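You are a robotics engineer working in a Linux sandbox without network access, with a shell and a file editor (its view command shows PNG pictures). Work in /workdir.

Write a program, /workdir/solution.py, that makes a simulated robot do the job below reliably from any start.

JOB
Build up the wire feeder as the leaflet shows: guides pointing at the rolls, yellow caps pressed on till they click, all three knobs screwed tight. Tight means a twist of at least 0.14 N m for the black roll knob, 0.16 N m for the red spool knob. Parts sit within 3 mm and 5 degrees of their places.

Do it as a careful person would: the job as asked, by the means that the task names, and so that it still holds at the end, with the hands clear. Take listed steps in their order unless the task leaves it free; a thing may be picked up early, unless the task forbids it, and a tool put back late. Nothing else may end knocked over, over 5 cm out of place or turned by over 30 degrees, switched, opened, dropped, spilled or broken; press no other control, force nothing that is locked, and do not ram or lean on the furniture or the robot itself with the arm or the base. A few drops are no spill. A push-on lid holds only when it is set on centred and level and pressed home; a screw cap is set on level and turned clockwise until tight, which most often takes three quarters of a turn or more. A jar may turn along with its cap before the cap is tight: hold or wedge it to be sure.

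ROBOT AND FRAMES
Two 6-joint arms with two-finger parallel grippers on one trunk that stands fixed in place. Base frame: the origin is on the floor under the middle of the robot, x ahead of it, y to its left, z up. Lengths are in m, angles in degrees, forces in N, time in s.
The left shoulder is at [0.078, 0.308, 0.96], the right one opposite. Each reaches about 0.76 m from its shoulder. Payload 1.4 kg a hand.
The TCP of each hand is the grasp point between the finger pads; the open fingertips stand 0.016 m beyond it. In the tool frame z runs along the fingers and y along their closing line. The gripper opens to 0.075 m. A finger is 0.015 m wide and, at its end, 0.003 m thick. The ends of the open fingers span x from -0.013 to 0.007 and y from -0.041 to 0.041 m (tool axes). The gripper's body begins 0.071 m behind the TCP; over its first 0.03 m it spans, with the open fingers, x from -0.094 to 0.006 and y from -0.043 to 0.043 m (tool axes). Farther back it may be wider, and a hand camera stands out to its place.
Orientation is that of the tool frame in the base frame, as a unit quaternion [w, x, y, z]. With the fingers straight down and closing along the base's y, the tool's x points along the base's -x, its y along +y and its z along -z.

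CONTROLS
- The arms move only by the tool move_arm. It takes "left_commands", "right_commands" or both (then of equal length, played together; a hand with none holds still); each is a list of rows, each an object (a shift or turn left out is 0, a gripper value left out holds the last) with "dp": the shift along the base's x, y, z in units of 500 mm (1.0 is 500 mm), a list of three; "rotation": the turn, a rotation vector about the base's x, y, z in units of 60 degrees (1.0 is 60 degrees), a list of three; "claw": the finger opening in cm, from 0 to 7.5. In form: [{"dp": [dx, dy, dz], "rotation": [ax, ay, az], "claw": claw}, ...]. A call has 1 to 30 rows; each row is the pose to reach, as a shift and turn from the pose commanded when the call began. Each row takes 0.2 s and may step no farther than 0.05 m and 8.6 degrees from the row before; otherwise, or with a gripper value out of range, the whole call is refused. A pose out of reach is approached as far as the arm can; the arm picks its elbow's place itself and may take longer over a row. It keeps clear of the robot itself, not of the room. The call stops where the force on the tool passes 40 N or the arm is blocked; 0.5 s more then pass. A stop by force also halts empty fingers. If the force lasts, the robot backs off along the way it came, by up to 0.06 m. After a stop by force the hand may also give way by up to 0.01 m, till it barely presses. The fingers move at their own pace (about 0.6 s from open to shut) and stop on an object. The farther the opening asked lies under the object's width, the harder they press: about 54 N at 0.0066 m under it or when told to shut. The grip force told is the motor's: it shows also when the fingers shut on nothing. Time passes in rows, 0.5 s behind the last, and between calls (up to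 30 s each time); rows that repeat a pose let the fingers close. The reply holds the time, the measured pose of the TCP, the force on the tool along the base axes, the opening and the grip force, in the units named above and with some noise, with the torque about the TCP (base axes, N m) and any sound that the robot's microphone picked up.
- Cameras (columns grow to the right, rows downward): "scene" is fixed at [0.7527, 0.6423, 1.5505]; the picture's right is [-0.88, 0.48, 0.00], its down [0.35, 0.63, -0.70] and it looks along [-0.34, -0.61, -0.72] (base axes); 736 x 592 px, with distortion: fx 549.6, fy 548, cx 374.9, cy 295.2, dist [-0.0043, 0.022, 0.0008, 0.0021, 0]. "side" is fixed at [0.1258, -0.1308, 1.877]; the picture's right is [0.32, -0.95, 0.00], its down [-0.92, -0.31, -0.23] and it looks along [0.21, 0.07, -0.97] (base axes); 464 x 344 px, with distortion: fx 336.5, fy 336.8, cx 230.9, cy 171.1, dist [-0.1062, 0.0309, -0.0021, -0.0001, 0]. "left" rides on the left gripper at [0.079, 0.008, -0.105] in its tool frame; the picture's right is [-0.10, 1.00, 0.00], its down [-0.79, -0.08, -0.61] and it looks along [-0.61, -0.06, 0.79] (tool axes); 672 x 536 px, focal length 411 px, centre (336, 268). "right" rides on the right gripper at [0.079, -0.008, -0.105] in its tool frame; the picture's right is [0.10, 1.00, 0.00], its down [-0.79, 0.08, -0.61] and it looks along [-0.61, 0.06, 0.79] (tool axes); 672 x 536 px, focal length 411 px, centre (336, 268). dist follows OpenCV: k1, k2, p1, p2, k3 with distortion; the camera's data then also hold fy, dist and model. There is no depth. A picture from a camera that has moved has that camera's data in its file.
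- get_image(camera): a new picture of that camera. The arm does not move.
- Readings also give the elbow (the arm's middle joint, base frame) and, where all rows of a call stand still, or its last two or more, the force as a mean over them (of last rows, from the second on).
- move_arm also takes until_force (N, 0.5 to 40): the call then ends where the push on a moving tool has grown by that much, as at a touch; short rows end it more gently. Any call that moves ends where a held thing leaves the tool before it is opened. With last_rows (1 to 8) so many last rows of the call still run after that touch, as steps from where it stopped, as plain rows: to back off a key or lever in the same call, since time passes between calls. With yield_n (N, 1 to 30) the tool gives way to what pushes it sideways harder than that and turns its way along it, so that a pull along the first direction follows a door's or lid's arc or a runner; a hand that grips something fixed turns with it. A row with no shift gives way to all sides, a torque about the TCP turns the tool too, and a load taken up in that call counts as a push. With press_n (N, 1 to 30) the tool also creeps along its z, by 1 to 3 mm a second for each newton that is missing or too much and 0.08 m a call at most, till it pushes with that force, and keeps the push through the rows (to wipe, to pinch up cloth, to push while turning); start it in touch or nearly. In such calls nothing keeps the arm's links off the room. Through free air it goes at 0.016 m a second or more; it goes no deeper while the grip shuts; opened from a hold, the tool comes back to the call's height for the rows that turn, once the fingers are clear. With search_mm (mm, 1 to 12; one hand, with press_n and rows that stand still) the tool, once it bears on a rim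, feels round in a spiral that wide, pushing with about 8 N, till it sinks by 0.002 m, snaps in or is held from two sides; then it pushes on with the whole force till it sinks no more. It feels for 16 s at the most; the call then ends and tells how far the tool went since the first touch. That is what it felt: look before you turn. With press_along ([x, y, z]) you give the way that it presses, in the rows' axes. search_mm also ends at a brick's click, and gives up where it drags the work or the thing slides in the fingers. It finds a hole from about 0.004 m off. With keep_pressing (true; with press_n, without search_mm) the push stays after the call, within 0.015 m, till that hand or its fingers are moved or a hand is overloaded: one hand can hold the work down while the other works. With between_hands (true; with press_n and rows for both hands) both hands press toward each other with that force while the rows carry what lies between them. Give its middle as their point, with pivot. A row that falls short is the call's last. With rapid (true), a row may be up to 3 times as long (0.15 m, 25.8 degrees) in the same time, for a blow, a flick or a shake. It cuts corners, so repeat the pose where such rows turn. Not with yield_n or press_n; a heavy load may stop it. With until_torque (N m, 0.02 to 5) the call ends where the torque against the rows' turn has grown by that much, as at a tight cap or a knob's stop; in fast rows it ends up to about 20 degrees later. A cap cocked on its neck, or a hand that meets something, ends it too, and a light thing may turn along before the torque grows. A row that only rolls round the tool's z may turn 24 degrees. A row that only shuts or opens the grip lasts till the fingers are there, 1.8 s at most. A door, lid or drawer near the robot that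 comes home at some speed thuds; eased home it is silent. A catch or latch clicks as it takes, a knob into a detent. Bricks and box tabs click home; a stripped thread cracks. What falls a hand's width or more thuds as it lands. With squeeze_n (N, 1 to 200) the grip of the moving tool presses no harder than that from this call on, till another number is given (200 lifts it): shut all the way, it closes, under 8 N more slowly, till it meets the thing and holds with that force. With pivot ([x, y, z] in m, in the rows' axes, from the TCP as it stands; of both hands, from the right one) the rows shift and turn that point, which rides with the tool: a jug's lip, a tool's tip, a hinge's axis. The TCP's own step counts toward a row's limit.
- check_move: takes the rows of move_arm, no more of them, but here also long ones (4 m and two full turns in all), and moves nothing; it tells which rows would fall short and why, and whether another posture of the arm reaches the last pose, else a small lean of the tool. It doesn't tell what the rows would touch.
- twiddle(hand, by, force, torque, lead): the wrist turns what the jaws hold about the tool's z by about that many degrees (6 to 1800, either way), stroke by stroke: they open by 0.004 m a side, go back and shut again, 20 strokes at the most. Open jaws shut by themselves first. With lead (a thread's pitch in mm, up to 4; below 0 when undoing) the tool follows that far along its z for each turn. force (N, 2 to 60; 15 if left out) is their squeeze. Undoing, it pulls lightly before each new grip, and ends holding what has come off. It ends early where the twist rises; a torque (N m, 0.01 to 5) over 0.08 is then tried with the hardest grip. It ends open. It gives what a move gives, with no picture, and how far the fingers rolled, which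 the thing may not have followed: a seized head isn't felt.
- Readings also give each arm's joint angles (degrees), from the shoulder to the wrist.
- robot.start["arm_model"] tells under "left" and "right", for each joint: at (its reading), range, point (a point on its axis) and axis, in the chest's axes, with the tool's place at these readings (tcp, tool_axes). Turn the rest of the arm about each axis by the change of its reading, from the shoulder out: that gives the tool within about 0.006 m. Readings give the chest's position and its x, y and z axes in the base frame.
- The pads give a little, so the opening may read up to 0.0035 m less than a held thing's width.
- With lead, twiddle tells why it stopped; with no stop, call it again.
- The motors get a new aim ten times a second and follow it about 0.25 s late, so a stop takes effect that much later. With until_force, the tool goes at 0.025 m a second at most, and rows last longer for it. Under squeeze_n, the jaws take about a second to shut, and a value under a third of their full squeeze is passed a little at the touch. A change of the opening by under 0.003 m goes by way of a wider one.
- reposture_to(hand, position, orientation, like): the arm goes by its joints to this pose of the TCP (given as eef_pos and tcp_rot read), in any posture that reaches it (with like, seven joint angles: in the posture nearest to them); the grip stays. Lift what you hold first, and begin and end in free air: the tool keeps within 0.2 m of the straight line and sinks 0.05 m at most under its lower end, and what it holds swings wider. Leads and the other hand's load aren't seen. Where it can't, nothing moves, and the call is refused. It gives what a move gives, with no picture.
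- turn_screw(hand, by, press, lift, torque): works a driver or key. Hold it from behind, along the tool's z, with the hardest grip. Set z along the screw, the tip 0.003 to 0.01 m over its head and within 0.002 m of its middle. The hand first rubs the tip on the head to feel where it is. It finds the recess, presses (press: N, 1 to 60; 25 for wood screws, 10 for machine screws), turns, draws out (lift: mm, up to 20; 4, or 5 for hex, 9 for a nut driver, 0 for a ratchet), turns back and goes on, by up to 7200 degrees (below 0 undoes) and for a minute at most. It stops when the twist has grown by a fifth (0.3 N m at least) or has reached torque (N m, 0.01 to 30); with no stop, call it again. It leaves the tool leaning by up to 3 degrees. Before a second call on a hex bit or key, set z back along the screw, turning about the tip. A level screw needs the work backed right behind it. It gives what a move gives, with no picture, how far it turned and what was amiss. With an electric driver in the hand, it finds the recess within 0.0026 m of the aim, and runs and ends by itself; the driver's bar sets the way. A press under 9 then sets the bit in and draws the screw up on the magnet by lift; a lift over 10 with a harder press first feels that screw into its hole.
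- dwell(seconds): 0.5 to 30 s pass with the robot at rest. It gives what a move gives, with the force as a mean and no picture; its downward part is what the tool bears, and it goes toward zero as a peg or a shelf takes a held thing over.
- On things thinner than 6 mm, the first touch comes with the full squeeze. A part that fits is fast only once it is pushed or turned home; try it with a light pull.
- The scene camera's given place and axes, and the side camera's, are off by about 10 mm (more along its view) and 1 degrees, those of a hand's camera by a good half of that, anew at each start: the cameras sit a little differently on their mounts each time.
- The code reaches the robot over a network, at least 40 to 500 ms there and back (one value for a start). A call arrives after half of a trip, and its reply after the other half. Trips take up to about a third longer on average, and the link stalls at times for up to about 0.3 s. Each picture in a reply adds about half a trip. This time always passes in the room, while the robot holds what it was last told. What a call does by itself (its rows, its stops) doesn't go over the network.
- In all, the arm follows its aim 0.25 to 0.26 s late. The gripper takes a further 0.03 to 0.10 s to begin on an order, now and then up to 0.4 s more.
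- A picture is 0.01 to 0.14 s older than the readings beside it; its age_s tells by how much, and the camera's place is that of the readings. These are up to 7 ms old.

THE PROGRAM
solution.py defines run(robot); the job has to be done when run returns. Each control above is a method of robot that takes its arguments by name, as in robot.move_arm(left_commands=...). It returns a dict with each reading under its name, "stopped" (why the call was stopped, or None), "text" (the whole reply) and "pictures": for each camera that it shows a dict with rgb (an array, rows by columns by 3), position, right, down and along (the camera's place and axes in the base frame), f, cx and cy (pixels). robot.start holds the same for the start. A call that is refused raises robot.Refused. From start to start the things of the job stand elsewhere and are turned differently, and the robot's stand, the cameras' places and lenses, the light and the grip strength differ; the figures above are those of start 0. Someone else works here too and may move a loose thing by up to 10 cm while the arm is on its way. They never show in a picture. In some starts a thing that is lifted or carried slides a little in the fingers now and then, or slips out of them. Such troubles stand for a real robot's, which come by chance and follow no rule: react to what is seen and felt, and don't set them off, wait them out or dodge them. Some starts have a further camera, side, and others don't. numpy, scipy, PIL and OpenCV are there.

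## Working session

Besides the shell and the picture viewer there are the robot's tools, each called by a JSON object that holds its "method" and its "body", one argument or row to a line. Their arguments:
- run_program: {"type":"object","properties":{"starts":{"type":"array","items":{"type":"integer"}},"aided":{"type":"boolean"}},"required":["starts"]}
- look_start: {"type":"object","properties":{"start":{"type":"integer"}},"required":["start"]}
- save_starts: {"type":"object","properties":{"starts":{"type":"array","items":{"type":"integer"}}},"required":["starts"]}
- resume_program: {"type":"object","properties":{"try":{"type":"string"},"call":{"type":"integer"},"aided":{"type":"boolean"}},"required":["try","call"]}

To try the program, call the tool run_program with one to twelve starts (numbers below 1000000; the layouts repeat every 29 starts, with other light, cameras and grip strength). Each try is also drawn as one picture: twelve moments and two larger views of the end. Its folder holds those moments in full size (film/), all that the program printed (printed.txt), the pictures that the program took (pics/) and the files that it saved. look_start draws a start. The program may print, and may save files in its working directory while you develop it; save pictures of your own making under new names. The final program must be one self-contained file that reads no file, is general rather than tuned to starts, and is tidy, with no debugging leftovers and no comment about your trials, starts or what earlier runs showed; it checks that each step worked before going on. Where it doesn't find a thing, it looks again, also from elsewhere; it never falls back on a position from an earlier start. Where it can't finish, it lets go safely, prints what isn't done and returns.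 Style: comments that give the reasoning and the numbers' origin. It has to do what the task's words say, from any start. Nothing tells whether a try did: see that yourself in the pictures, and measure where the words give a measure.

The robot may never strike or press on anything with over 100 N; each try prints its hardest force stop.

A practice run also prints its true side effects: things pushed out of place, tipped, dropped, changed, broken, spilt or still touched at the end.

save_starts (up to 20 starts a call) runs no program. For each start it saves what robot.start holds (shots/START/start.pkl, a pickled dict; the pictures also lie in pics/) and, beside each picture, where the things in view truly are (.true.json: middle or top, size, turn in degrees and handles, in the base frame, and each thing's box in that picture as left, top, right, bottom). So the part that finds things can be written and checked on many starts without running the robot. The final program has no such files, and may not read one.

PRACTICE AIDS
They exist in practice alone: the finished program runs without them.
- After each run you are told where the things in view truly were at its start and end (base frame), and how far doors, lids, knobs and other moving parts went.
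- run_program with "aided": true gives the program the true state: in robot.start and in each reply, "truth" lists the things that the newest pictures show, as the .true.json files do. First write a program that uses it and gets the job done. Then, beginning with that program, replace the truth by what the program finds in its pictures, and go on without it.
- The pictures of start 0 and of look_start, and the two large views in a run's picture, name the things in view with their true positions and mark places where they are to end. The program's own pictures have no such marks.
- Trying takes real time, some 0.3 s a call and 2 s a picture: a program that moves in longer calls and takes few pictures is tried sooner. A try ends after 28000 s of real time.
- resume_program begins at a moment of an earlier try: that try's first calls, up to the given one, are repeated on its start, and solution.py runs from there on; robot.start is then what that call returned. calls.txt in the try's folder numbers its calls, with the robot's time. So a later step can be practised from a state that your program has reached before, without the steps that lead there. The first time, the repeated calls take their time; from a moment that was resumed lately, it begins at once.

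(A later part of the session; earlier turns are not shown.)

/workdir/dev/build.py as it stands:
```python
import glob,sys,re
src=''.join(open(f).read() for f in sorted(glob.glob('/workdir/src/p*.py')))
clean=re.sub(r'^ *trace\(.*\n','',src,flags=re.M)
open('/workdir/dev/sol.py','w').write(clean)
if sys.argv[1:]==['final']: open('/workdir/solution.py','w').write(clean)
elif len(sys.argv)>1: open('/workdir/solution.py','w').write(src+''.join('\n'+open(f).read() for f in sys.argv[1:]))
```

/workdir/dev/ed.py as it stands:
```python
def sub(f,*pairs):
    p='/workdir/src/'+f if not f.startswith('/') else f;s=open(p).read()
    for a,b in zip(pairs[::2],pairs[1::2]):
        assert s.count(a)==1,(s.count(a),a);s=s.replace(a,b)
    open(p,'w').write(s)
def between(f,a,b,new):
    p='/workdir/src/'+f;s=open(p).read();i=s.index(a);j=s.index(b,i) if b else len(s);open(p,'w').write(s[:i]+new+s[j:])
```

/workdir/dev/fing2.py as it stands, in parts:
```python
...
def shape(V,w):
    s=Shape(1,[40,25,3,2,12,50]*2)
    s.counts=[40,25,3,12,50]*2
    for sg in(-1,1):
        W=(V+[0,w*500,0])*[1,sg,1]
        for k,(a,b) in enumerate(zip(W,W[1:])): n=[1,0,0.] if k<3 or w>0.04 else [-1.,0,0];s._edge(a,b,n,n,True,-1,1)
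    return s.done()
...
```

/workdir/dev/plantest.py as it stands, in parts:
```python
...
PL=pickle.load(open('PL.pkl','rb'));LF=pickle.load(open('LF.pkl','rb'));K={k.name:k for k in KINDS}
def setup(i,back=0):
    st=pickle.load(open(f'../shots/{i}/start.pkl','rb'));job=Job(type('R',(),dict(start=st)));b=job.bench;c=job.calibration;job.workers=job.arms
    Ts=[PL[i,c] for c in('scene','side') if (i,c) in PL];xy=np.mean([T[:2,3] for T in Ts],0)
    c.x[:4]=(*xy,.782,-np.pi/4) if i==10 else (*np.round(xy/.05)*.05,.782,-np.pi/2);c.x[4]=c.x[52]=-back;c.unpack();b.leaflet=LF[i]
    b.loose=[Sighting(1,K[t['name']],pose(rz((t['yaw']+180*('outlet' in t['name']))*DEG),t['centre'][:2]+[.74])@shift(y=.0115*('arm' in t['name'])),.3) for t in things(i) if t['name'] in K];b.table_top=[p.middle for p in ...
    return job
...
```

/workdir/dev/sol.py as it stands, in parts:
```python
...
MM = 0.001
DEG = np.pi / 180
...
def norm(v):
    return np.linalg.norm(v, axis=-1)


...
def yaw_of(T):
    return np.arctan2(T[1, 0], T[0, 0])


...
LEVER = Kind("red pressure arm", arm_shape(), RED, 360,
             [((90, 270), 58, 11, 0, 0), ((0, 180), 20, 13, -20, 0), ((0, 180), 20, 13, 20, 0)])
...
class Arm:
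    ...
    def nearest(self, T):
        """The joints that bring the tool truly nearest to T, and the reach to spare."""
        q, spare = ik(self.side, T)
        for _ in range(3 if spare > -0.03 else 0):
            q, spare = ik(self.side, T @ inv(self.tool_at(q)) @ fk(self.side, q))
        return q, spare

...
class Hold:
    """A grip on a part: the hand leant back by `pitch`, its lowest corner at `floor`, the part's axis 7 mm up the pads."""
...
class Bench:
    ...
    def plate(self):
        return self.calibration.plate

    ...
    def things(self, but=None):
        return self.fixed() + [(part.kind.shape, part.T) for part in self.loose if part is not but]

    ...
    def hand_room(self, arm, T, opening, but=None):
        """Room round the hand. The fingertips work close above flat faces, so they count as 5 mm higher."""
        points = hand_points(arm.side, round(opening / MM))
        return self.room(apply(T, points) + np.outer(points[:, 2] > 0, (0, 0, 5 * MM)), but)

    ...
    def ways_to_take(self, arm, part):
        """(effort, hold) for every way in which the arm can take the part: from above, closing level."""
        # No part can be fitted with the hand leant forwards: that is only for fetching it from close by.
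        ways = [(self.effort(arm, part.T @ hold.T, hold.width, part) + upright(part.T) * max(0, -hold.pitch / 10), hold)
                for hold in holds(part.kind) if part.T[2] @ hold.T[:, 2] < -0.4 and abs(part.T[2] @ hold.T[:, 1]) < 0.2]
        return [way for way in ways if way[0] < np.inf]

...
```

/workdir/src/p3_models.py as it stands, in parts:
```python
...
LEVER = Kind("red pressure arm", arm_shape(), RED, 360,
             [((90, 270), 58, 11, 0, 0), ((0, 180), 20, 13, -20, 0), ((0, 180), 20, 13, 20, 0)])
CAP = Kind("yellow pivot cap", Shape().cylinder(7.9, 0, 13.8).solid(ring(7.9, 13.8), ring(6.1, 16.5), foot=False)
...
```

```bash
cd /workdir/dev; cat > t2.py <<'E'
from plantest import *
job=setup(7,5*MM);b=job.bench
for p in b.loose:
    if p.kind is LEVER:
        print(p.T[:3,3],yaw_of(p.T)/DEG,[len(b.ways_to_take(a,p)) for a in job.arms],[(q.kind.name,(q.middle-p.middle)[:2]*1e3) for q in b.loose if q is not p and norm(q.middle-p.middle)<.1],b.plate[:3,3])
        print([(round(e,1),h.pitch,round(h.heading/DEG),h.width) for a in job.arms for e,h in b.ways_to_take(a,p)][:30])
E
python t2.py; sleep 200; sort -n o1.txt o2.txt | tail -13
```

```text
[0.55 0.09 0.74] 14.999999999999998 [5, 1] [] [ 0.45 -0.1   0.78]
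[(np.float64(1.3), 20, 0, 0.02), (np.float64(0.6), 25, 0, 0.02), (np.float64(0.3), 30, 0, 0.02), (np.float64(0.3), 35, 0, 0.02), (np.float64(1.6), 40, 0, 0.02), (np.float64(3.0), 40, 0, 0.02)]
[ 0.36 -0.1   0.74] -89.0 [0, 0] [] [ 0.45 -0.1   0.78]
[]
11 l10 l15 r0 r10 l10 r35 l5 r5 l5[l10:196] r5[l10:196] l10 r0 l15 r15 l25 r20>l5[l10:196] 67s
12 r15 r25 r0 r25 r10 r30 r5 l35(3.9) r0[r10:196] l40[r10:196] r5 l20>r20 r10 l40(3.8) l20 r35[l10:182] 76s
13 r20 r35 r0 r15 r10 l48>r10 r20 l35(3.8) l25[r10:196] r30[r10:196] r0 l40>r15 r20 l40(3.8) l60>l20 r35[l25:140] 86s
14 l30 l40(4.2) r15 r15 r25 r20 l35 r35 r25[r35:140] l40[r10:196] l40>r35 r50>r25(3.7) l35 r25 l40(3.9) rRAKE61/80/22>r50(4.9)[l35:126] 64s
15 l5>l20 l30 r10 r15 r35 lRAKE37/30/17>l35(4.3) r15 l30 l20[r10:196] r25[r10:196] r25 l10>r0 l25 r20 l30 r40[l10:196] 59s
16 l25 l25>r10 r5 r15 r20 r54>r10 r10 l35(3.8) r10[r10:196] l35[r10:196] r20 r0 r20 l10>r15 l25 r35[l25:140] 87s
17 r15 r20 r5 r15 r40 rRAKE43/70/17>r30 r5 r35 r10[r10:196] l25>r5[r10:196] r0 l15>r5 r20 r30 l25 r30[l35:126] 64s
18 l15 l30 r0 r25 r5 r5 r5 l30 r10[r10:196] l30[r10:196] r10 l15>r5 r15 l35 l20 r30[l10:196] 59s
19 l10 l15 r15 r20 l10 r20 l10 r20 l10[l10:196] r20[l10:196] l35 r35(3.8) l15 r30 l57>l10 r48>l15[l10:196] 68s
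20 l25 l35>r25 r0 r15 r30 l35 r25 l35(3.7) r25[r35:140] l40[r10:196] r0>r35 lRAKE52/70/35>lRAKE37/80/30>l35>r25 l35 r25 l30 r50(4.8)[l35:126] 65s
21 l15 r25 r0 r20 r5 l30 r5 l30 r5[r10:196] l30[r10:196] r10 l30>r0 r15 l35 l30 r30[l10:196] 56s
22 l10 l20 r10 r20 l15 l25 l15 r15 l15[l10:196] r15[r10:196] l25 l35(6.0) l20 r25 lRAKE55/80/-14>l57>l15 r40>l15[l10:196] 66s
23 r0(3.9) r40 r15 r15 r15 l48>r10 r20 l35>r10 r15[r10:196] l48>r10[r10:196] r0>r25 l30>r20 r25 r25 l40(3.8) r40[l40:98] 90s
```

```bash
cd /workdir/dev; python - <<'E'
from plantest import *
for t in things(7):
    if 'arm' in t['name'] or t['name'] not in K: print({k:v for k,v in t.items() if k!='box'})
print([PL[7,c][:3,3]*1e3 for c in('scene','side') if (7,c) in PL])
import glob
fs=glob.glob('../shots/7/pics/*side.png')+glob.glob('../shots/7/pics/*scene.png');im=cv2.imread(fs[0]);print(fs,im.shape);h,w=im.shape[:2]
cv2.imwrite('../v/p.png',cv2.resize(im[h//8:h*3//4,w//5:w*4//5],None,fx=2,fy=2,interpolation=cv2.INTER_CUBIC))
E
```

```text
{'name': 'red pressure arm', 'centre': [0.553, 0.076, 0.752], 'size': [0.058, 0.043, 0.025], 'yaw': 15.0, 'tilt': 0, 'foot_top_z': [0.74, 0.765]}
{'name': 'red pressure arm', 'centre': [0.346, -0.103, 0.752], 'size': [0.058, 0.043, 0.025], 'yaw': -89.0, 'tilt': 0, 'foot_top_z': [0.74, 0.765]}
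[array([ 464.19, -100.85,  799.99]), array([ 465.01, -112.59,  776.35])]
['../shots/7/pics/000_side.png', '../shots/7/pics/000_scene.png'] (344, 464, 3)
```

View /workdir/v/p.png

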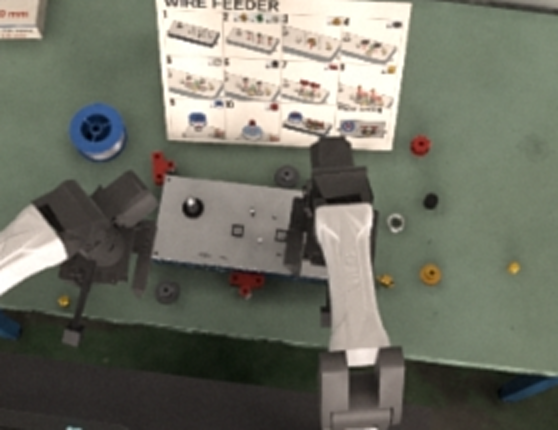

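```bash
cd /workdir/dev; cat > t2.py <<'E'
from plantest import *
job=setup(7,5*MM);b=job.bench
p=[p for p in b.loose if p.kind is LEVER][1];print(p.T[:3,3]*1e3)
for arm in job.arms:
  for y in(0,-5):
    for pitch in range(10,60,10):
        h=Hold(90,pitch,58,11,0,y);T=p.T@h.T;q,s=arm.nearest(T);print(arm.side,y,pitch,(q/DEG).round(),round(s*1e3),round(b.hand_room(arm,T,.068,p)*1e3,1))
E
python t2.py;  sort -n o1.txt o2.txt | tail -5
```

```text
[ 357.5 -102.8  740. ]
left 0 10 [-52.  65. -37. -34.   8.  53.] 30 -7.7
left 0 20 [-55.  57. -23. -46.  16.  54.] 55 -3.7
left 0 30 [-58.  53. -12. -57.  25.  55.] 79 -1.5
left 0 40 [-61.  50.  -4. -68.  35.  55.] 100 0.2
left 0 50 [-64.  49.   3. -79.  44.  54.] 119 0.4
left -5 10 [-52.  64. -35. -34.   8.  53.] 33 -4.4
left -5 20 [-55.  57. -22. -47.  17.  55.] 58 -0.7
left -5 30 [-58.  52. -11. -57.  26.  56.] 81 2.6
left -5 40 [-62.  50.  -3. -68.  35.  56.] 102 5.2
left -5 50 [-65.  49.   4. -79.  44.  55.] 121 5.4
right 0 10 [ 32.  35.  20. -63.  -5. -31.] 171 -7.7
right 0 20 [ 35.  29.  30. -76. -11. -32.] 208 -3.7
right 0 30 [ 38.  25.  40. -90. -17. -33.] 244 -1.5
right 0 40 [  41.   24.   49. -105.  -25.  -33.] 278 0.2
right 0 50 [  45.   26.   56. -123.  -32.  -32.] 307 0.4
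right -5 10 [ 32.  34.  21. -64.  -5. -31.] 175 -4.4
right -5 20 [ 35.  28.  32. -77. -11. -33.] 212 -0.7
right -5 30 [ 38.  25.  41. -90. -18. -33.] 248 2.6
right -5 40 [  42.   23.   50. -105.  -25.  -34.] 281 5.2
right -5 50 [  46.   25.   57. -123.  -33.  -32.] 311 5.4
19 l10 l15 r15 r20 l10 r20 l10 r20 l10[l10:196] r20[l10:196] l35 r35(3.8) l15 r30 l57>l10 r48>l15[l10:196] 68s
20 l25 l35>r25 r0 r15 r30 l35 r25 l35(3.7) r25[r35:140] l40[r10:196] r0>r35 lRAKE52/70/35>lRAKE37/80/30>l35>r25 l35 r25 l30 r50(4.8)[l35:126] 65s
21 l15 r25 r0 r20 r5 l30 r5 l30 r5[r10:196] l30[r10:196] r10 l30>r0 r15 l35 l30 r30[l10:196] 56s
22 l10 l20 r10 r20 l15 l25 l15 r15 l15[l10:196] r15[r10:196] l25 l35(6.0) l20 r25 lRAKE55/80/-14>l57>l15 r40>l15[l10:196] 66s
23 r0(3.9) r40 r15 r15 r15 l48>r10 r20 l35>r10 r15[r10:196] l48>r10[r10:196] r0>r25 l30>r20 r25 r25 l40(3.8) r40[l40:98] 90s
```

```bash
cd /workdir/dev; pkill -f plantest; python - <<'E'
from ed import *
sub('p3_models.py','''             [((90, 270), 58, 11, 0, 0), ((0, 180), 20, 13, -20, 0), ((0, 180), 20, 13, 20, 0)])''','''             [((90, 270), 58, 11, 0, y) for y in (0, -5)] + [((0, 180), 20, 13, x, 0) for x in (-20, 20)])''')
E
python build.py harness.py
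```

```text
(no output)
```

{"method": "run_program", "body": {
  "starts": [2,4,7,10,11,15,17,20,22,23,13,27],
  "aided": true
}}

```text
start 2: the program ran to its end; ended at 2404 s after 1140 calls; force stops 2, the hardest at 40 N; side effects: none; picture: runs/019_start2/film.png
truly, at the start (base frame, m): white inlet guide middle [0.443, 0.234, 0.756], turned 142.0 degrees; green middle guide middle [0.524, 0.344, 0.756], turned -161.0 degrees; brass outlet guide middle [0.462, -0.302, 0.756], turned 48.0 degrees; brass pinion middle [0.52, -0.366, 0.75], turned 170.0 degrees; grey drive gear middle [0.416, 0.473, 0.75], turned -139.0 degrees; steel feed roll middle [0.642, 0.385, 0.746], turned 18.0 degrees; red pressure arm middle [0.693, 0.307, 0.752], turned 96.0 degrees; grey drive gear middle [0.427, -0.239, 0.75], turned 115.0 degrees; steel feed roll middle [0.538, -0.275, 0.746], turned 143.0 degrees; red pressure arm middle [0.41, -0.125, 0.752], turned 166.0 degrees; blue wire spool middle [0.754, 0.466, 0.762], turned 127.0 degrees; black roll knob middle [0.579, 0.431, 0.751], turned -73.0 degrees; yellow pivot cap middle [0.427, 0.382, 0.748], turned -82.0 degrees; black roll knob middle [0.431, -0.413, 0.751], turned -58.0 degrees; yellow pivot cap middle [0.429, -0.352, 0.748], turned 5.0 degrees; red spool knob middle [0.699, -0.334, 0.75], turned -124.0 degrees
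truly, at the end (base frame, m): white inlet guide middle [0.538, 0.071, 0.798], turned -90.0 degrees; green middle guide middle [0.539, -0.005, 0.798], turned -92.0 degrees; brass outlet guide middle [0.538, -0.081, 0.798], turned -90.0 degrees; brass pinion middle [0.505, -0.005, 0.792], turned -180.0 degrees; grey drive gear middle [0.523, 0.031, 0.792], turned -178.0 degrees; steel feed roll middle [0.523, -0.041, 0.796], turned -10.0 degrees; red pressure arm middle [0.56, -0.041, 0.794], turned -90.0 degrees; grey drive gear middle [0.523, -0.041, 0.792], turned 122.0 degrees; steel feed roll middle [0.522, 0.032, 0.796], turned 152.0 degrees; red pressure arm middle [0.561, 0.031, 0.794], turned -90.0 degrees; blue wire spool middle [0.57, 0.158, 0.807], turned 90.0 degrees; black roll knob middle [0.523, 0.031, 0.813], turned -119.0 degrees; yellow pivot cap middle [0.572, 0.051, 0.816], turned -129.0 degrees; black roll knob middle [0.523, -0.041, 0.813], turned 6.0 degrees; yellow pivot cap middle [0.572, -0.021, 0.816], turned 91.0 degrees; red spool knob middle [0.571, 0.158, 0.84], turned -45.0 degrees
black roll knob: the fingers did not close on the part
black roll knob: the fingers do not get round the part
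red spool knob: the fingers do not get round the part
The wire feeder is built up.
fitted 16 real 2445 cpu 159

start 4: the program ran to its end; ended at 2510 s after 1358 calls; force stops 0; side effects: none; picture: runs/019_start4/film.png
truly, at the start (base frame, m): white inlet guide middle [0.476, 0.266, 0.756], turned -168.0 degrees; green middle guide middle [0.441, 0.318, 0.756], turned 123.0 degrees; brass outlet guide middle [0.405, -0.15, 0.756], turned 70.0 degrees; brass pinion middle [0.481, -0.227, 0.75], turned -66.0 degrees; grey drive gear middle [0.421, 0.052, 0.75], turned 10.0 degrees; steel feed roll middle [0.456, 0.38, 0.746], turned 159.0 degrees; red pressure arm middle [0.653, 0.145, 0.752], turned -89.0 degrees; grey drive gear middle [0.455, -0.414, 0.75], turned -95.0 degrees; steel feed roll middle [0.517, -0.29, 0.746], turned -103.0 degrees; red pressure arm middle [0.744, -0.462, 0.752], turned 97.0 degrees; blue wire spool middle [0.699, 0.294, 0.762], turned 168.0 degrees; black roll knob middle [0.573, 0.479, 0.751], turned -136.0 degrees; yellow pivot cap middle [0.457, 0.491, 0.748], turned 126.0 degrees; black roll knob middle [0.662, -0.429, 0.751], turned -176.0 degrees; yellow pivot cap middle [0.52, -0.396, 0.748], turned -155.0 degrees; red spool knob middle [0.578, -0.382, 0.75], turned 18.0 degrees
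truly, at the end (base frame, m): white inlet guide middle [0.539, 0.021, 0.798], turned -90.0 degrees; green middle guide middle [0.539, -0.055, 0.798], turned 90.0 degrees; brass outlet guide middle [0.538, -0.131, 0.798], turned -89.0 degrees; brass pinion middle [0.505, -0.055, 0.792], turned -90.0 degrees; grey drive gear middle [0.523, -0.091, 0.792], turned -13.0 degrees; steel feed roll middle [0.523, -0.091, 0.796], turned 113.0 degrees; red pressure arm middle [0.56, -0.091, 0.794], turned -90.0 degrees; grey drive gear middle [0.523, -0.019, 0.792], turned -69.0 degrees; steel feed roll middle [0.523, -0.019, 0.796], turned -77.0 degrees; red pressure arm middle [0.56, -0.019, 0.794], turned -90.0 degrees; blue wire spool middle [0.571, 0.108, 0.807], turned 136.0 degrees; black roll knob middle [0.523, -0.019, 0.813], turned 179.0 degrees; yellow pivot cap middle [0.572, 0.001, 0.816], turned 69.0 degrees; black roll knob middle [0.523, -0.091, 0.813], turned -133.0 degrees; yellow pivot cap middle [0.572, -0.071, 0.816], turned -111.0 degrees; red spool knob middle [0.571, 0.108, 0.84], turned 120.0 degrees
red pressure arm: the part is not found within reach
red spool knob: the fingers did not close on the part
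The wire feeder is built up.
fitted 16 real 2449 cpu 157

start 7: the program ran to its end; ended at 2578 s after 1332 calls; force stops 0; side effects: none; picture: runs/019_start7/film.png
truly, at the start (base frame, m): white inlet guide middle [0.329, 0.176, 0.756], turned -80.0 degrees; green middle guide middle [0.387, 0.198, 0.756], turned -90.0 degrees; brass outlet guide middle [0.387, -0.346, 0.756], turned -110.0 degrees; brass pinion middle [0.411, -0.428, 0.75], turned -123.0 degrees; grey drive gear middle [0.321, 0.037, 0.75], turned -85.0 degrees; steel feed roll middle [0.471, 0.19, 0.746], turned 108.0 degrees; red pressure arm middle [0.553, 0.076, 0.752], turned 15.0 degrees; grey drive gear middle [0.566, -0.149, 0.75], turned 41.0 degrees; steel feed roll middle [0.5, -0.357, 0.746], turned 121.0 degrees; red pressure arm middle [0.346, -0.103, 0.752], turned -89.0 degrees; blue wire spool middle [0.603, 0.211, 0.762], turned 60.0 degrees; black roll knob middle [0.346, 0.396, 0.751], turned -87.0 degrees; yellow pivot cap middle [0.281, 0.216, 0.748], turned 150.0 degrees; black roll knob middle [0.548, -0.417, 0.751], turned 42.0 degrees; yellow pivot cap middle [0.442, -0.576, 0.748], turned -67.0 degrees; red spool knob middle [0.656, -0.39, 0.75], turned 157.0 degrees
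truly, at the end (base frame, m): white inlet guide middle [0.439, -0.079, 0.798], turned -90.0 degrees; green middle guide middle [0.438, -0.155, 0.798], turned 90.0 degrees; brass outlet guide middle [0.438, -0.231, 0.798], turned -90.0 degrees; brass pinion middle [0.405, -0.155, 0.792], turned -90.0 degrees; grey drive gear middle [0.423, -0.119, 0.792], turned -149.0 degrees; steel feed roll middle [0.422, -0.191, 0.796], turned 19.0 degrees; red pressure arm middle [0.46, -0.119, 0.794], turned -90.0 degrees; grey drive gear middle [0.423, -0.191, 0.792], turned 42.0 degrees; steel feed roll middle [0.423, -0.119, 0.796], turned 135.0 degrees; red pressure arm middle [0.461, -0.191, 0.794], turned -90.0 degrees; blue wire spool middle [0.471, 0.008, 0.807], turned 60.0 degrees; black roll knob middle [0.423, -0.191, 0.813], turned -178.0 degrees; yellow pivot cap middle [0.472, -0.171, 0.816], turned 102.0 degrees; black roll knob middle [0.423, -0.119, 0.813], turned 98.0 degrees; yellow pivot cap middle [0.472, -0.099, 0.816], turned 9.0 degrees; red spool knob middle [0.471, 0.008, 0.84], turned -120.0 degrees
red spool knob: the part does not find its seat
The wire feeder is built up.
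fitted 16 real 2658 cpu 209

start 10: the program ran to its end; ended at 1650 s after 810 calls; force stops 0; side effects: none; picture: runs/019_start10/film.png
truly, at the start (base frame, m): white inlet guide middle [0.22, 0.324, 0.756], turned -84.0 degrees; green middle guide middle [0.18, 0.51, 0.756], turned -179.0 degrees; brass outlet guide middle [0.476, 0.144, 0.756], turned -124.0 degrees; brass pinion middle [0.655, 0.213, 0.75], turned 53.0 degrees; grey drive gear middle [0.218, 0.458, 0.75], turned 77.0 degrees; steel feed roll middle [0.261, 0.588, 0.746], turned 25.0 degrees; red pressure arm middle [0.381, 0.578, 0.752], turned 114.0 degrees; grey drive gear middle [0.498, 0.475, 0.75], turned -153.0 degrees; steel feed roll middle [0.724, 0.256, 0.746], turned -122.0 degrees; red pressure arm middle [0.595, 0.115, 0.752], turned -103.0 degrees; blue wire spool middle [0.205, 0.737, 0.762], turned -155.0 degrees; black roll knob middle [0.098, 0.462, 0.751], turned 17.0 degrees; yellow pivot cap middle [0.066, 0.609, 0.748], turned -132.0 degrees; black roll knob middle [0.681, 0.141, 0.751], turned 29.0 degrees; yellow pivot cap middle [0.525, 0.049, 0.748], turned -86.0 degrees; red spool knob middle [0.726, 0.062, 0.75], turned -115.0 degrees
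truly, at the end (base frame, m): white inlet guide middle [0.401, 0.36, 0.798], turned -44.0 degrees; green middle guide middle [0.455, 0.307, 0.798], turned 133.0 degrees; brass outlet guide middle [0.508, 0.253, 0.798], turned -46.0 degrees; brass pinion middle [0.432, 0.283, 0.792], turned 45.0 degrees; grey drive gear middle [0.418, 0.321, 0.792], turned 43.0 degrees; steel feed roll middle [0.418, 0.321, 0.796], turned -51.0 degrees; red pressure arm middle [0.381, 0.578, 0.752], turned 114.0 degrees; grey drive gear middle [0.469, 0.27, 0.792], turned 137.0 degrees; steel feed roll middle [0.469, 0.27, 0.796], turned -169.0 degrees; red pressure arm middle [0.595, 0.115, 0.752], turned -103.0 degrees; blue wire spool middle [0.205, 0.737, 0.762], turned -155.0 degrees; black roll knob middle [0.098, 0.462, 0.751], turned 17.0 degrees; yellow pivot cap middle [0.066, 0.609, 0.748], turned -132.0 degrees; black roll knob middle [0.419, 0.321, 0.813], turned 27.0 degrees; yellow pivot cap middle [0.525, 0.049, 0.748], turned -86.0 degrees; red spool knob middle [0.726, 0.062, 0.75], turned -115.0 degrees
grey drive gear: the part is not found within reach
black roll knob: the part is not found within reach
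black roll knob: the part is not found within reach
black roll knob: the part is not found within reach
black roll knob: the part is not found within reach
black roll knob: the part is not found within reach
black roll knob: the part is not found within reach
black roll knob: the arm was stopped on its way
black roll knob: the arm was stopped on its way
Not done: black roll knob, red pressure arm, red pressure arm, yellow pivot cap, yellow pivot cap, blue wire spool, red spool knob
fitted 9 real 1686 cpu 215

start 11: the program ran to its end; ended at 2179 s after 1002 calls; force stops 0; side effects: none; picture: runs/019_start11/film.png
truly, at the start (base frame, m): white inlet guide middle [0.335, 0.216, 0.756], turned 38.0 degrees; green middle guide middle [0.475, 0.332, 0.756], turned 84.0 degrees; brass outlet guide middle [0.351, -0.146, 0.756], turned 126.0 degrees; brass pinion middle [0.334, -0.034, 0.75], turned 176.0 degrees; grey drive gear middle [0.292, 0.127, 0.75], turned 51.0 degrees; steel feed roll middle [0.425, 0.312, 0.746], turned -73.0 degrees; red pressure arm middle [0.554, 0.304, 0.752], turned 61.0 degrees; grey drive gear middle [0.595, -0.028, 0.75], turned 129.0 degrees; steel feed roll middle [0.386, -0.327, 0.746], turned 48.0 degrees; red pressure arm middle [0.345, -0.236, 0.752], turned 48.0 degrees; blue wire spool middle [0.586, 0.48, 0.762], turned 125.0 degrees; black roll knob middle [0.361, 0.417, 0.751], turned 28.0 degrees; yellow pivot cap middle [0.412, 0.457, 0.748], turned -173.0 degrees; black roll knob middle [0.462, -0.274, 0.751], turned 57.0 degrees; yellow pivot cap middle [0.313, -0.38, 0.748], turned 175.0 degrees; red spool knob middle [0.552, -0.309, 0.75], turned -164.0 degrees
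truly, at the end (base frame, m): white inlet guide middle [0.439, 0.071, 0.798], turned -90.0 degrees; green middle guide middle [0.438, -0.005, 0.798], turned 90.0 degrees; brass outlet guide middle [0.438, -0.081, 0.798], turned -90.0 degrees; brass pinion middle [0.405, -0.005, 0.792], turned 180.0 degrees; grey drive gear middle [0.423, 0.031, 0.792], turned 20.0 degrees; steel feed roll middle [0.422, 0.031, 0.796], turned -135.0 degrees; red pressure arm middle [0.46, 0.031, 0.794], turned -90.0 degrees; grey drive gear middle [0.423, -0.041, 0.792], turned 115.0 degrees; steel feed roll middle [0.422, -0.041, 0.796], turned 60.0 degrees; red pressure arm middle [0.46, -0.041, 0.794], turned -90.0 degrees; blue wire spool middle [0.471, 0.158, 0.807], turned 75.0 degrees; black roll knob middle [0.423, 0.031, 0.813], turned -34.0 degrees; yellow pivot cap middle [0.472, 0.051, 0.816], turned 130.0 degrees; black roll knob middle [0.423, -0.041, 0.813], turned 101.0 degrees; yellow pivot cap middle [0.472, -0.021, 0.816], turned -129.0 degrees; red spool knob middle [0.471, 0.158, 0.84], turned -60.0 degrees
The wire feeder is built up.
fitted 16 real 2111 cpu 149

start 15: the program ran to its end; ended at 1997 s after 928 calls; force stops 0; side effects: none; picture: runs/019_start15/film.png
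truly, at the start (base frame, m): white inlet guide middle [0.48, 0.307, 0.756], turned 124.0 degrees; green middle guide middle [0.363, 0.225, 0.756], turned -135.0 degrees; brass outlet guide middle [0.394, -0.227, 0.756], turned -35.0 degrees; brass pinion middle [0.369, -0.046, 0.75], turned 53.0 degrees; grey drive gear middle [0.632, 0.012, 0.75], turned -83.0 degrees; steel feed roll middle [0.613, 0.295, 0.746], turned -88.0 degrees; red pressure arm middle [0.476, 0.231, 0.752], turned 172.0 degrees; grey drive gear middle [0.637, -0.071, 0.75], turned -14.0 degrees; steel feed roll middle [0.393, -0.284, 0.746], turned -95.0 degrees; red pressure arm middle [0.433, -0.399, 0.752], turned -117.0 degrees; blue wire spool middle [0.605, 0.426, 0.762], turned -172.0 degrees; black roll knob middle [0.503, 0.369, 0.751], turned 147.0 degrees; yellow pivot cap middle [0.386, 0.402, 0.748], turned -21.0 degrees; black roll knob middle [0.602, -0.362, 0.751], turned -150.0 degrees; yellow pivot cap middle [0.502, -0.437, 0.748], turned 117.0 degrees; red spool knob middle [0.537, -0.301, 0.75], turned 126.0 degrees
truly, at the end (base frame, m): white inlet guide middle [0.489, 0.021, 0.798], turned -90.0 degrees; green middle guide middle [0.488, -0.055, 0.798], turned -90.0 degrees; brass outlet guide middle [0.489, -0.131, 0.798], turned -90.0 degrees; brass pinion middle [0.455, -0.055, 0.792], turned 0.0 degrees; grey drive gear middle [0.473, -0.091, 0.792], turned -59.0 degrees; steel feed roll middle [0.473, -0.09, 0.796], turned -103.0 degrees; red pressure arm middle [0.51, -0.09, 0.794], turned -90.0 degrees; grey drive gear middle [0.473, -0.019, 0.792], turned -38.0 degrees; steel feed roll middle [0.472, -0.019, 0.796], turned -95.0 degrees; red pressure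 arm middle [0.51, -0.019, 0.794], turned -90.0 degrees; blue wire spool middle [0.521, 0.108, 0.807], turned 120.0 degrees; black roll knob middle [0.473, -0.019, 0.813], turned 104.0 degrees; yellow pivot cap middle [0.522, -0.071, 0.816], turned -66.0 degrees; black roll knob middle [0.473, -0.091, 0.813], turned -90.0 degrees; yellow pivot cap middle [0.522, 0.001, 0.816], turned 161.0 degrees; red spool knob middle [0.521, 0.108, 0.84], turned 179.0 degrees
The wire feeder is built up.
fitted 16 real 1989 cpu 152

start 17: the program ran to its end; ended at 2185 s after 1057 calls; force stops 0; side effects: none; picture: runs/019_start17/film.png
truly, at the start (base frame, m): white inlet guide middle [0.383, -0.002, 0.756], turned -98.0 degrees; green middle guide middle [0.385, 0.118, 0.756], turned -71.0 degrees; brass outlet guide middle [0.413, -0.335, 0.756], turned -144.0 degrees; brass pinion middle [0.493, -0.314, 0.75], turned 67.0 degrees; grey drive gear middle [0.672, -0.081, 0.75], turned 28.0 degrees; steel feed roll middle [0.433, 0.183, 0.746], turned 48.0 degrees; red pressure arm middle [0.477, 0.42, 0.752], turned -134.0 degrees; grey drive gear middle [0.668, -0.437, 0.75], turned -139.0 degrees; steel feed roll middle [0.484, -0.388, 0.746], turned 105.0 degrees; red pressure arm middle [0.377, -0.247, 0.752], turned -25.0 degrees; blue wire spool middle [0.539, 0.197, 0.762], turned 78.0 degrees; black roll knob middle [0.412, 0.307, 0.751], turned -69.0 degrees; yellow pivot cap middle [0.364, 0.189, 0.748], turned 43.0 degrees; black roll knob middle [0.455, -0.527, 0.751], turned 89.0 degrees; yellow pivot cap middle [0.536, -0.522, 0.748], turned -166.0 degrees; red spool knob middle [0.424, -0.422, 0.75], turned 58.0 degrees
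truly, at the end (base frame, m): white inlet guide middle [0.488, -0.079, 0.798], turned -90.0 degrees; green middle guide middle [0.488, -0.155, 0.798], turned -89.0 degrees; brass outlet guide middle [0.488, -0.231, 0.798], turned -90.0 degrees; brass pinion middle [0.455, -0.155, 0.792], turned 91.0 degrees; grey drive gear middle [0.473, -0.191, 0.792], turned 48.0 degrees; steel feed roll middle [0.474, -0.19, 0.796], turned 5.0 degrees; red pressure arm middle [0.51, -0.191, 0.794], turned -89.0 degrees; grey drive gear middle [0.473, -0.119, 0.792], turned -109.0 degrees; steel feed roll middle [0.473, -0.119, 0.796], turned 120.0 degrees; red pressure arm middle [0.511, -0.119, 0.794], turned -90.0 degrees; blue wire spool middle [0.521, 0.008, 0.807], turned 76.0 degrees; black roll knob middle [0.473, -0.191, 0.813], turned 170.0 degrees; yellow pivot cap middle [0.522, -0.171, 0.816], turned 3.0 degrees; black roll knob middle [0.473, -0.119, 0.813], turned 163.0 degrees; yellow pivot cap middle [0.522, -0.099, 0.816], turned -119.0 degrees; red spool knob middle [0.521, 0.008, 0.84], turned 120.0 degrees
grey drive gear: the part is not found within reach
The wire feeder is built up.
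fitted 16 real 2219 cpu 150

start 20: the program ran to its end; ended at 2620 s after 1499 calls; force stops 0; side effects: none; picture: runs/019_start20/film.png
truly, at the start (base frame, m): white inlet guide middle [0.423, 0.122, 0.756], turned -60.0 degrees; green middle guide middle [0.477, 0.221, 0.756], turned -176.0 degrees; brass outlet guide middle [0.429, -0.169, 0.756], turned 69.0 degrees; brass pinion middle [0.436, -0.357, 0.75], turned -151.0 degrees; grey drive gear middle [0.602, 0.474, 0.75], turned 85.0 degrees; steel feed roll middle [0.52, 0.292, 0.746], turned -122.0 degrees; red pressure arm middle [0.729, 0.23, 0.752], turned -37.0 degrees; grey drive gear middle [0.625, -0.244, 0.75], turned 147.0 degrees; steel feed roll middle [0.52, -0.359, 0.746], turned 133.0 degrees; red pressure arm middle [0.487, -0.28, 0.752], turned 22.0 degrees; blue wire spool middle [0.625, 0.348, 0.762], turned 110.0 degrees; black roll knob middle [0.414, 0.342, 0.751], turned -104.0 degrees; yellow pivot cap middle [0.502, 0.374, 0.748], turned 107.0 degrees; black roll knob middle [0.581, -0.455, 0.751], turned 105.0 degrees; yellow pivot cap middle [0.478, -0.415, 0.748], turned -41.0 degrees; red spool knob middle [0.659, -0.419, 0.75], turned -27.0 degrees
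truly, at the end (base frame, m): white inlet guide middle [0.538, 0.021, 0.798], turned -90.0 degrees; green middle guide middle [0.539, -0.055, 0.798], turned -90.0 degrees; brass outlet guide middle [0.539, -0.131, 0.798], turned -88.0 degrees; brass pinion middle [0.505, -0.055, 0.792], turned -180.0 degrees; grey drive gear middle [0.523, -0.019, 0.792], turned 53.0 degrees; steel feed roll middle [0.523, -0.091, 0.796], turned -107.0 degrees; red pressure arm middle [0.198, -0.048, 0.058], turned -97.0 degrees; grey drive gear middle [0.523, -0.091, 0.792], turned 178.0 degrees; steel feed roll middle [0.522, -0.019, 0.796], turned -126.0 degrees; red pressure arm middle [0.561, -0.019, 0.794], turned -90.0 degrees; blue wire spool middle [0.625, 0.348, 0.762], turned 110.0 degrees; black roll knob middle [0.523, -0.091, 0.813], turned -137.0 degrees; yellow pivot cap middle [0.502, 0.374, 0.748], turned 107.0 degrees; black roll knob middle [0.523, -0.019, 0.813], turned 166.0 degrees; yellow pivot cap middle [0.478, -0.415, 0.748], turned -41.0 degrees; red spool knob middle [0.659, -0.419, 0.75], turned -27.0 degrees
black roll knob: the fingers did not close on the part
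black roll knob: the fingers do not get round the part
red pressure arm: the part is not found within reach
red pressure arm: the part is not found within reach
red pressure arm: the part is not found within reach
red pressure arm: the part is not found within reach
red pressure arm: the part is not found within reach
red pressure arm: the part is not found within reach
red pressure arm: the part is not found within reach
red pressure arm: the part is not found within reach
Not done: red pressure arm, yellow pivot cap, yellow pivot cap, blue wire spool, red spool knob
fitted 11 real 2721 cpu 218

start 22: the program ran to its end; ended at 2381 s after 961 calls; force stops 0; side effects: none; picture: runs/019_start22/film.png
truly, at the start (base frame, m): white inlet guide middle [0.374, 0.273, 0.756], turned -9.0 degrees; green middle guide middle [0.433, 0.346, 0.756], turned -132.0 degrees; brass outlet guide middle [0.354, -0.12, 0.756], turned -97.0 degrees; brass pinion middle [0.576, -0.173, 0.75], turned -100.0 degrees; grey drive gear middle [0.384, 0.209, 0.75], turned 80.0 degrees; steel feed roll middle [0.488, 0.387, 0.746], turned -124.0 degrees; red pressure arm middle [0.561, 0.376, 0.752], turned 48.0 degrees; grey drive gear middle [0.367, 0.038, 0.75], turned -19.0 degrees; steel feed roll middle [0.426, -0.259, 0.746], turned 146.0 degrees; red pressure arm middle [0.622, 0.081, 0.752], turned -43.0 degrees; blue wire spool middle [0.795, 0.378, 0.762], turned -129.0 degrees; black roll knob middle [0.49, 0.502, 0.751], turned -101.0 degrees; yellow pivot cap middle [0.403, 0.453, 0.748], turned 36.0 degrees; black roll knob middle [0.367, -0.4, 0.751], turned 108.0 degrees; yellow pivot cap middle [0.401, -0.207, 0.748], turned -158.0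 degrees; red spool knob middle [0.504, -0.396, 0.75], turned 29.0 degrees
truly, at the end (base frame, m): white inlet guide middle [0.489, 0.071, 0.798], turned -89.0 degrees; green middle guide middle [0.488, -0.005, 0.798], turned -90.0 degrees; brass outlet guide middle [0.488, -0.081, 0.798], turned -90.0 degrees; brass pinion middle [0.455, -0.005, 0.792], turned -90.0 degrees; grey drive gear middle [0.473, -0.041, 0.792], turned 67.0 degrees; steel feed roll middle [0.473, 0.031, 0.796], turned -137.0 degrees; red pressure arm middle [0.511, 0.031, 0.794], turned -91.0 degrees; grey drive gear middle [0.473, 0.031, 0.792], turned -10.0 degrees; steel feed roll middle [0.473, -0.041, 0.796], turned 147.0 degrees; red pressure arm middle [0.511, -0.041, 0.794], turned -91.0 degrees; blue wire spool middle [0.521, 0.158, 0.807], turned -150.0 degrees; black roll knob middle [0.473, 0.031, 0.813], turned -146.0 degrees; yellow pivot cap middle [0.522, 0.051, 0.816], turned -14.0 degrees; black roll knob middle [0.473, -0.041, 0.813], turned 169.0 degrees; yellow pivot cap middle [0.522, -0.021, 0.816], turned -141.0 degrees; red spool knob middle [0.521, 0.158, 0.84], turned 135.0 degrees
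grey drive gear: the part has left the fingers
blue wire spool: the part has left the fingers
The wire feeder is built up.
fitted 16 real 2344 cpu 167

start 23: the program ran to its end; ended at 2416 s after 1252 calls; force stops 0; side effects: wf arm1 on the floor; picture: runs/019_start23/film.png
truly, at the start (base frame, m): white inlet guide middle [0.413, 0.043, 0.756], turned 106.0 degrees; green middle guide middle [0.47, 0.161, 0.756], turned 157.0 degrees; brass outlet guide middle [0.5, -0.378, 0.756], turned -16.0 degrees; brass pinion middle [0.429, -0.401, 0.75], turned -75.0 degrees; grey drive gear middle [0.684, 0.211, 0.75], turned -96.0 degrees; steel feed roll middle [0.608, 0.173, 0.746], turned 88.0 degrees; red pressure arm middle [0.398, 0.4, 0.752], turned -77.0 degrees; grey drive gear middle [0.416, -0.02, 0.75], turned 30.0 degrees; steel feed roll middle [0.577, -0.428, 0.746], turned 36.0 degrees; red pressure arm middle [0.425, -0.284, 0.752], turned 119.0 degrees; blue wire spool middle [0.679, 0.331, 0.762], turned -82.0 degrees; black roll knob middle [0.487, 0.28, 0.751], turned -4.0 degrees; yellow pivot cap middle [0.428, 0.107, 0.748], turned 153.0 degrees; black roll knob middle [0.496, -0.511, 0.751], turned 126.0 degrees; yellow pivot cap middle [0.409, -0.599, 0.748], turned 119.0 degrees; red spool knob middle [0.569, -0.491, 0.75], turned 25.0 degrees
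truly, at the end (base frame, m): white inlet guide middle [0.538, -0.079, 0.798], turned -90.0 degrees; green middle guide middle [0.539, -0.155, 0.798], turned 90.0 degrees; brass outlet guide middle [0.538, -0.231, 0.798], turned -90.0 degrees; brass pinion middle [0.505, -0.155, 0.792], turned -90.0 degrees; grey drive gear middle [0.523, -0.191, 0.792], turned -150.0 degrees; steel feed roll middle [0.523, -0.191, 0.796], turned 16.0 degrees; red pressure arm middle [0.56, -0.119, 0.794], turned -90.0 degrees; grey drive gear middle [0.523, -0.119, 0.792], turned -35.0 degrees; steel feed roll middle [0.523, -0.119, 0.796], turned 65.0 degrees; red pressure arm middle [0.079, -0.346, 0.021], turned -29.0 degrees; blue wire spool middle [0.679, 0.331, 0.762], turned -82.0 degrees; black roll knob middle [0.523, -0.191, 0.813], turned -76.0 degrees; yellow pivot cap middle [0.428, 0.107, 0.748], turned 153.0 degrees; black roll knob middle [0.523, -0.119, 0.813], turned -161.0 degrees; yellow pivot cap middle [0.409, -0.599, 0.748], turned 119.0 degrees; red spool knob middle [0.569, -0.491, 0.75], turned 25.0 degrees
red pressure arm: the part is not found within reach
red pressure arm: the part is not found within reach
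red pressure arm: the part is not found within reach
red pressure arm: the part is not found within reach
red pressure arm: the part is not found within reach
red pressure arm: the part is not found within reach
red pressure arm: the part is not found within reach
red pressure arm: the part is not found within reach
Not done: red pressure arm, yellow pivot cap, yellow pivot cap, blue wire spool, red spool knob
fitted 11 real 2407 cpu 254

start 13: the program ran to its end; ended at 2727 s after 1462 calls; force stops 2, the hardest at 40 N; side effects: none; picture: runs/019_start13/film.png
truly, at the start (base frame, m): white inlet guide middle [0.366, 0.067, 0.756], turned -3.0 degrees; green middle guide middle [0.445, 0.171, 0.756], turned -145.0 degrees; brass outlet guide middle [0.418, -0.302, 0.756], turned 91.0 degrees; brass pinion middle [0.36, -0.297, 0.75], turned 58.0 degrees; grey drive gear middle [0.636, 0.032, 0.75], turned 51.0 degrees; steel feed roll middle [0.593, 0.295, 0.746], turned -58.0 degrees; red pressure arm middle [0.604, 0.213, 0.752], turned -57.0 degrees; grey drive gear middle [0.444, -0.435, 0.75], turned -77.0 degrees; steel feed roll middle [0.582, -0.3, 0.746], turned 24.0 degrees; red pressure arm middle [0.37, -0.201, 0.752], turned 36.0 degrees; blue wire spool middle [0.71, 0.336, 0.762], turned 56.0 degrees; black roll knob middle [0.47, 0.412, 0.751], turned 153.0 degrees; yellow pivot cap middle [0.406, 0.404, 0.748], turned -157.0 degrees; black roll knob middle [0.603, -0.503, 0.751], turned -124.0 degrees; yellow pivot cap middle [0.368, -0.47, 0.748], turned 176.0 degrees; red spool knob middle [0.449, -0.368, 0.75], turned 107.0 degrees
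truly, at the end (base frame, m): white inlet guide middle [0.488, -0.029, 0.798], turned -90.0 degrees; green middle guide middle [0.489, -0.104, 0.798], turned -89.0 degrees; brass outlet guide middle [0.489, -0.181, 0.798], turned -89.0 degrees; brass pinion middle [0.455, -0.105, 0.792], turned 89.0 degrees; grey drive gear middle [0.473, -0.141, 0.792], turned 69.0 degrees; steel feed roll middle [0.473, -0.141, 0.796], turned -85.0 degrees; red pressure arm middle [0.51, -0.14, 0.794], turned -90.0 degrees; grey drive gear middle [0.473, -0.069, 0.792], turned 26.0 degrees; steel feed roll middle [0.472, -0.069, 0.796], turned 23.0 degrees; red pressure arm middle [0.51, -0.069, 0.794], turned -90.0 degrees; blue wire spool middle [0.521, 0.058, 0.807], turned -15.0 degrees; black roll knob middle [0.473, -0.069, 0.813], turned 102.0 degrees; yellow pivot cap middle [0.522, -0.121, 0.816], turned 143.0 degrees; black roll knob middle [0.473, -0.141, 0.813], turned -64.0 degrees; yellow pivot cap middle [0.522, -0.049, 0.816], turned -130.0 degrees; red spool knob middle [0.521, 0.058, 0.84], turned 180.0 degrees
red spool knob: the fingers did not close on the part
red spool knob: the fingers did not close on the part
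red spool knob: the fingers did not close on the part
The wire feeder is built up.
fitted 16 real 2663 cpu 189

start 27: the program ran to its end; ended at 2066 s after 1008 calls; force stops 0; side effects: wf knob0 on the floor; picture: runs/019_start27/film.png
truly, at the start (base frame, m): white inlet guide middle [0.464, 0.136, 0.756], turned -138.0 degrees; green middle guide middle [0.405, 0.089, 0.756], turned -25.0 degrees; brass outlet guide middle [0.412, -0.207, 0.756], turned -72.0 degrees; brass pinion middle [0.391, -0.418, 0.75], turned -88.0 degrees; grey drive gear middle [0.409, 0.014, 0.75], turned 124.0 degrees; steel feed roll middle [0.556, 0.21, 0.746], turned -156.0 degrees; red pressure arm middle [0.644, 0.135, 0.752], turned 52.0 degrees; grey drive gear middle [0.522, -0.315, 0.75], turned -26.0 degrees; steel feed roll middle [0.468, -0.472, 0.746], turned 40.0 degrees; red pressure arm middle [0.619, -0.354, 0.752], turned 18.0 degrees; blue wire spool middle [0.747, 0.267, 0.762], turned 66.0 degrees; black roll knob middle [0.483, 0.239, 0.751], turned -31.0 degrees; yellow pivot cap middle [0.585, 0.31, 0.748], turned 152.0 degrees; black roll knob middle [0.499, -0.541, 0.751], turned -97.0 degrees; yellow pivot cap middle [0.481, -0.394, 0.748], turned 122.0 degrees; red spool knob middle [0.732, -0.472, 0.75], turned 108.0 degrees
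truly, at the end (base frame, m): white inlet guide middle [0.539, -0.079, 0.798], turned -91.0 degrees; green middle guide middle [0.539, -0.155, 0.798], turned -90.0 degrees; brass outlet guide middle [0.539, -0.23, 0.798], turned -90.0 degrees; brass pinion middle [0.505, -0.155, 0.792], turned -90.0 degrees; grey drive gear middle [0.523, -0.119, 0.792], turned 63.0 degrees; steel feed roll middle [0.523, -0.191, 0.796], turned 143.0 degrees; red pressure arm middle [0.644, 0.135, 0.752], turned 52.0 degrees; grey drive gear middle [0.523, -0.191, 0.792], turned -9.0 degrees; steel feed roll middle [0.523, -0.119, 0.796], turned 71.0 degrees; red pressure arm middle [0.619, -0.354, 0.752], turned 18.0 degrees; blue wire spool middle [0.747, 0.267, 0.762], turned 66.0 degrees; black roll knob middle [0.328, 0.041, 0.011], turned -61.0 degrees; yellow pivot cap middle [0.589, 0.399, 0.748], turned 141.0 degrees; black roll knob middle [0.523, -0.119, 0.813], turned -49.0 degrees; yellow pivot cap middle [0.481, -0.394, 0.748], turned 122.0 degrees; red spool knob middle [0.732, -0.472, 0.75], turned 108.0 degrees
black roll knob: the part is not found within reach
black roll knob: the part is not found within reach
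black roll knob: the part is not found within reach
black roll knob: the part is not found within reach
black roll knob: the part is not found within reach
black roll knob: the part is not found within reach
black roll knob: the part is not found within reach
black roll knob: the part is not found within reach
Not done: black roll knob, red pressure arm, red pressure arm, yellow pivot cap, yellow pivot cap, blue wire spool, red spool knob
fitted 9 real 2090 cpu 277
```

```bash
cd /workdir/runs; for s in 20 23 27; do echo == $s; grep -B14 -m1 "not found within" 019_start$s/out.txt | grep -v settle | cut -c1-190; done
```

```text
== 20
1815s c1024 p91 hooked [0.8 1.1 3.3]
1820s c1025 p91 raked [-83.8 34.2 2.3] [-86.1 40.2 0.0]
1823s c1028 p92 move red pressure arm left 6.38 A 35 20.00 [654.4 271.6 751.9] [352.3 14.9 738.2]
1841s c1033 p93 tracked 0.32 0.62
1848s c1037 p94 close 1 0.79 [0.2 2.0 -0.5 -0.2 0.5 -0.1]
1860s c1043 p94 shut 19.80 20.00 [-1.7 -0.2 0.8 -0.3 -0.2 0.5]
1881s c1053 p94 !! move_arm  thud 
1884s c1055 p95 tracked 0.00 0.10
1891s c1059 p96 tracked 0.00 0.11
1898s c1063 p97 tracked 0.00 0.23
red pressure arm: the part is not found within reach
== 23
1675s c803 p93 held 0.87 [0.1 1.1 0.6 0.4 -0.2 -0.1]
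1675s c803 p93 align 0.93 386 [0.3 -0.0 0.1]
1675s c803 p93 over [-7.7 -1.0 -9.2 1.3 0.3 -0.1] F [-4.6 -2.8 0.7] tz -0.05 lead [0.3 1.8 -1.6 -0.3 0.4 0.8] true z34 y-90 t2
1678s c805 p94 held 0.87 [0.0 0.1 -0.1 -0.1 -0.0 0.0]
1678s c805 p94 align 0.90 440 [-0.8 -0.7 -0.6]
1678s c805 p94 over [-4.2 -0.1 -6.6 1.3 0.1 0.0] F [-8.8 -2.7 -2.4] tz -0.08 lead [0.1 0.7 -0.8 0.2 0.7 0.4] true z37 y-90 t2
1680s c807 p95 held 0.87 [-0.0 -0.0 0.0 -0.0 0.2 -0.1]
1680s c807 p95 align 0.90 437 [-0.1 1.7 -0.8]
1680s c807 p95 over [-3.8 0.6 -8.0 1.2 -0.2 0.0] F [2.3 1.3 -2.9] tz -0.06 lead [-0.2 -3.0 0.9 -1.3 0.6 0.4] true z35 y-90 t2
1685s c809 p95 peck [0.7 0.6 -9.4 0.8 -0.1 0.2] F [-2.8 -1.1 -0.1] tz -0.01 lead [-0.0 1.4 -0.1 0.7 -0.1 -0.1] true z25 y-90 t1 [0.0 0.0]
1689s c810 p95 slide [-0.1 -0.1 0.1 0.2 -0.0 0.1] F [7.6 4.1 -1.4] tz 0.03 lead [-0.0 -2.4 1.6 -1.6 -0.7 -0.2] true z0 y-90 t1
1694s c814 p96 align 0.77 429 [-0.5 0.0 0.5]
1694s c814 p96 on seat red pressure arm 0.88 337 [0.3 0.6 -0.3 0.3 0.1 0.2]
1694s c814 p96 done red pressure arm ([0.56, -0.119, 0.794], -90.0, 0)
red pressure arm: the part is not found within reach
== 27
1131s c542 p68 tighten 5.00 2.43 0.48
1132s c543 p68 tighten 6.00 2.84 0.65
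1138s c547 p69 align 0.81 568 [0.4 0.4 0.9]
1138s c547 p69 on seat black roll knob 0.71 138 [0.2 0.2 1.2 0.2 -0.3 1.1]
1138s c547 p69 done black roll knob ([0.523, -0.119, 0.813], -49.0, 0)
1138s c547 p69 move black roll knob left 3.31 A 15 26.00 [481.8 241.2 750.6] [327.1 42.8 738.3]
1174s c555 p70 close 0 0.62 [-0.2 -0.0 -0.2 0.1 0.0 -0.4]
1180s c557 p70 shut 24.30 26.00 [1.9 -0.3 0.8 0.1 0.2 0.1]
1195s c564 p70 !! move_arm  thud 
1198s c566 p71 tracked 0.00 0.12
1206s c570 p72 tracked 0.00 0.20
1213s c574 p73 tracked 0.00 0.12
black roll knob: the part is not found within reach
```

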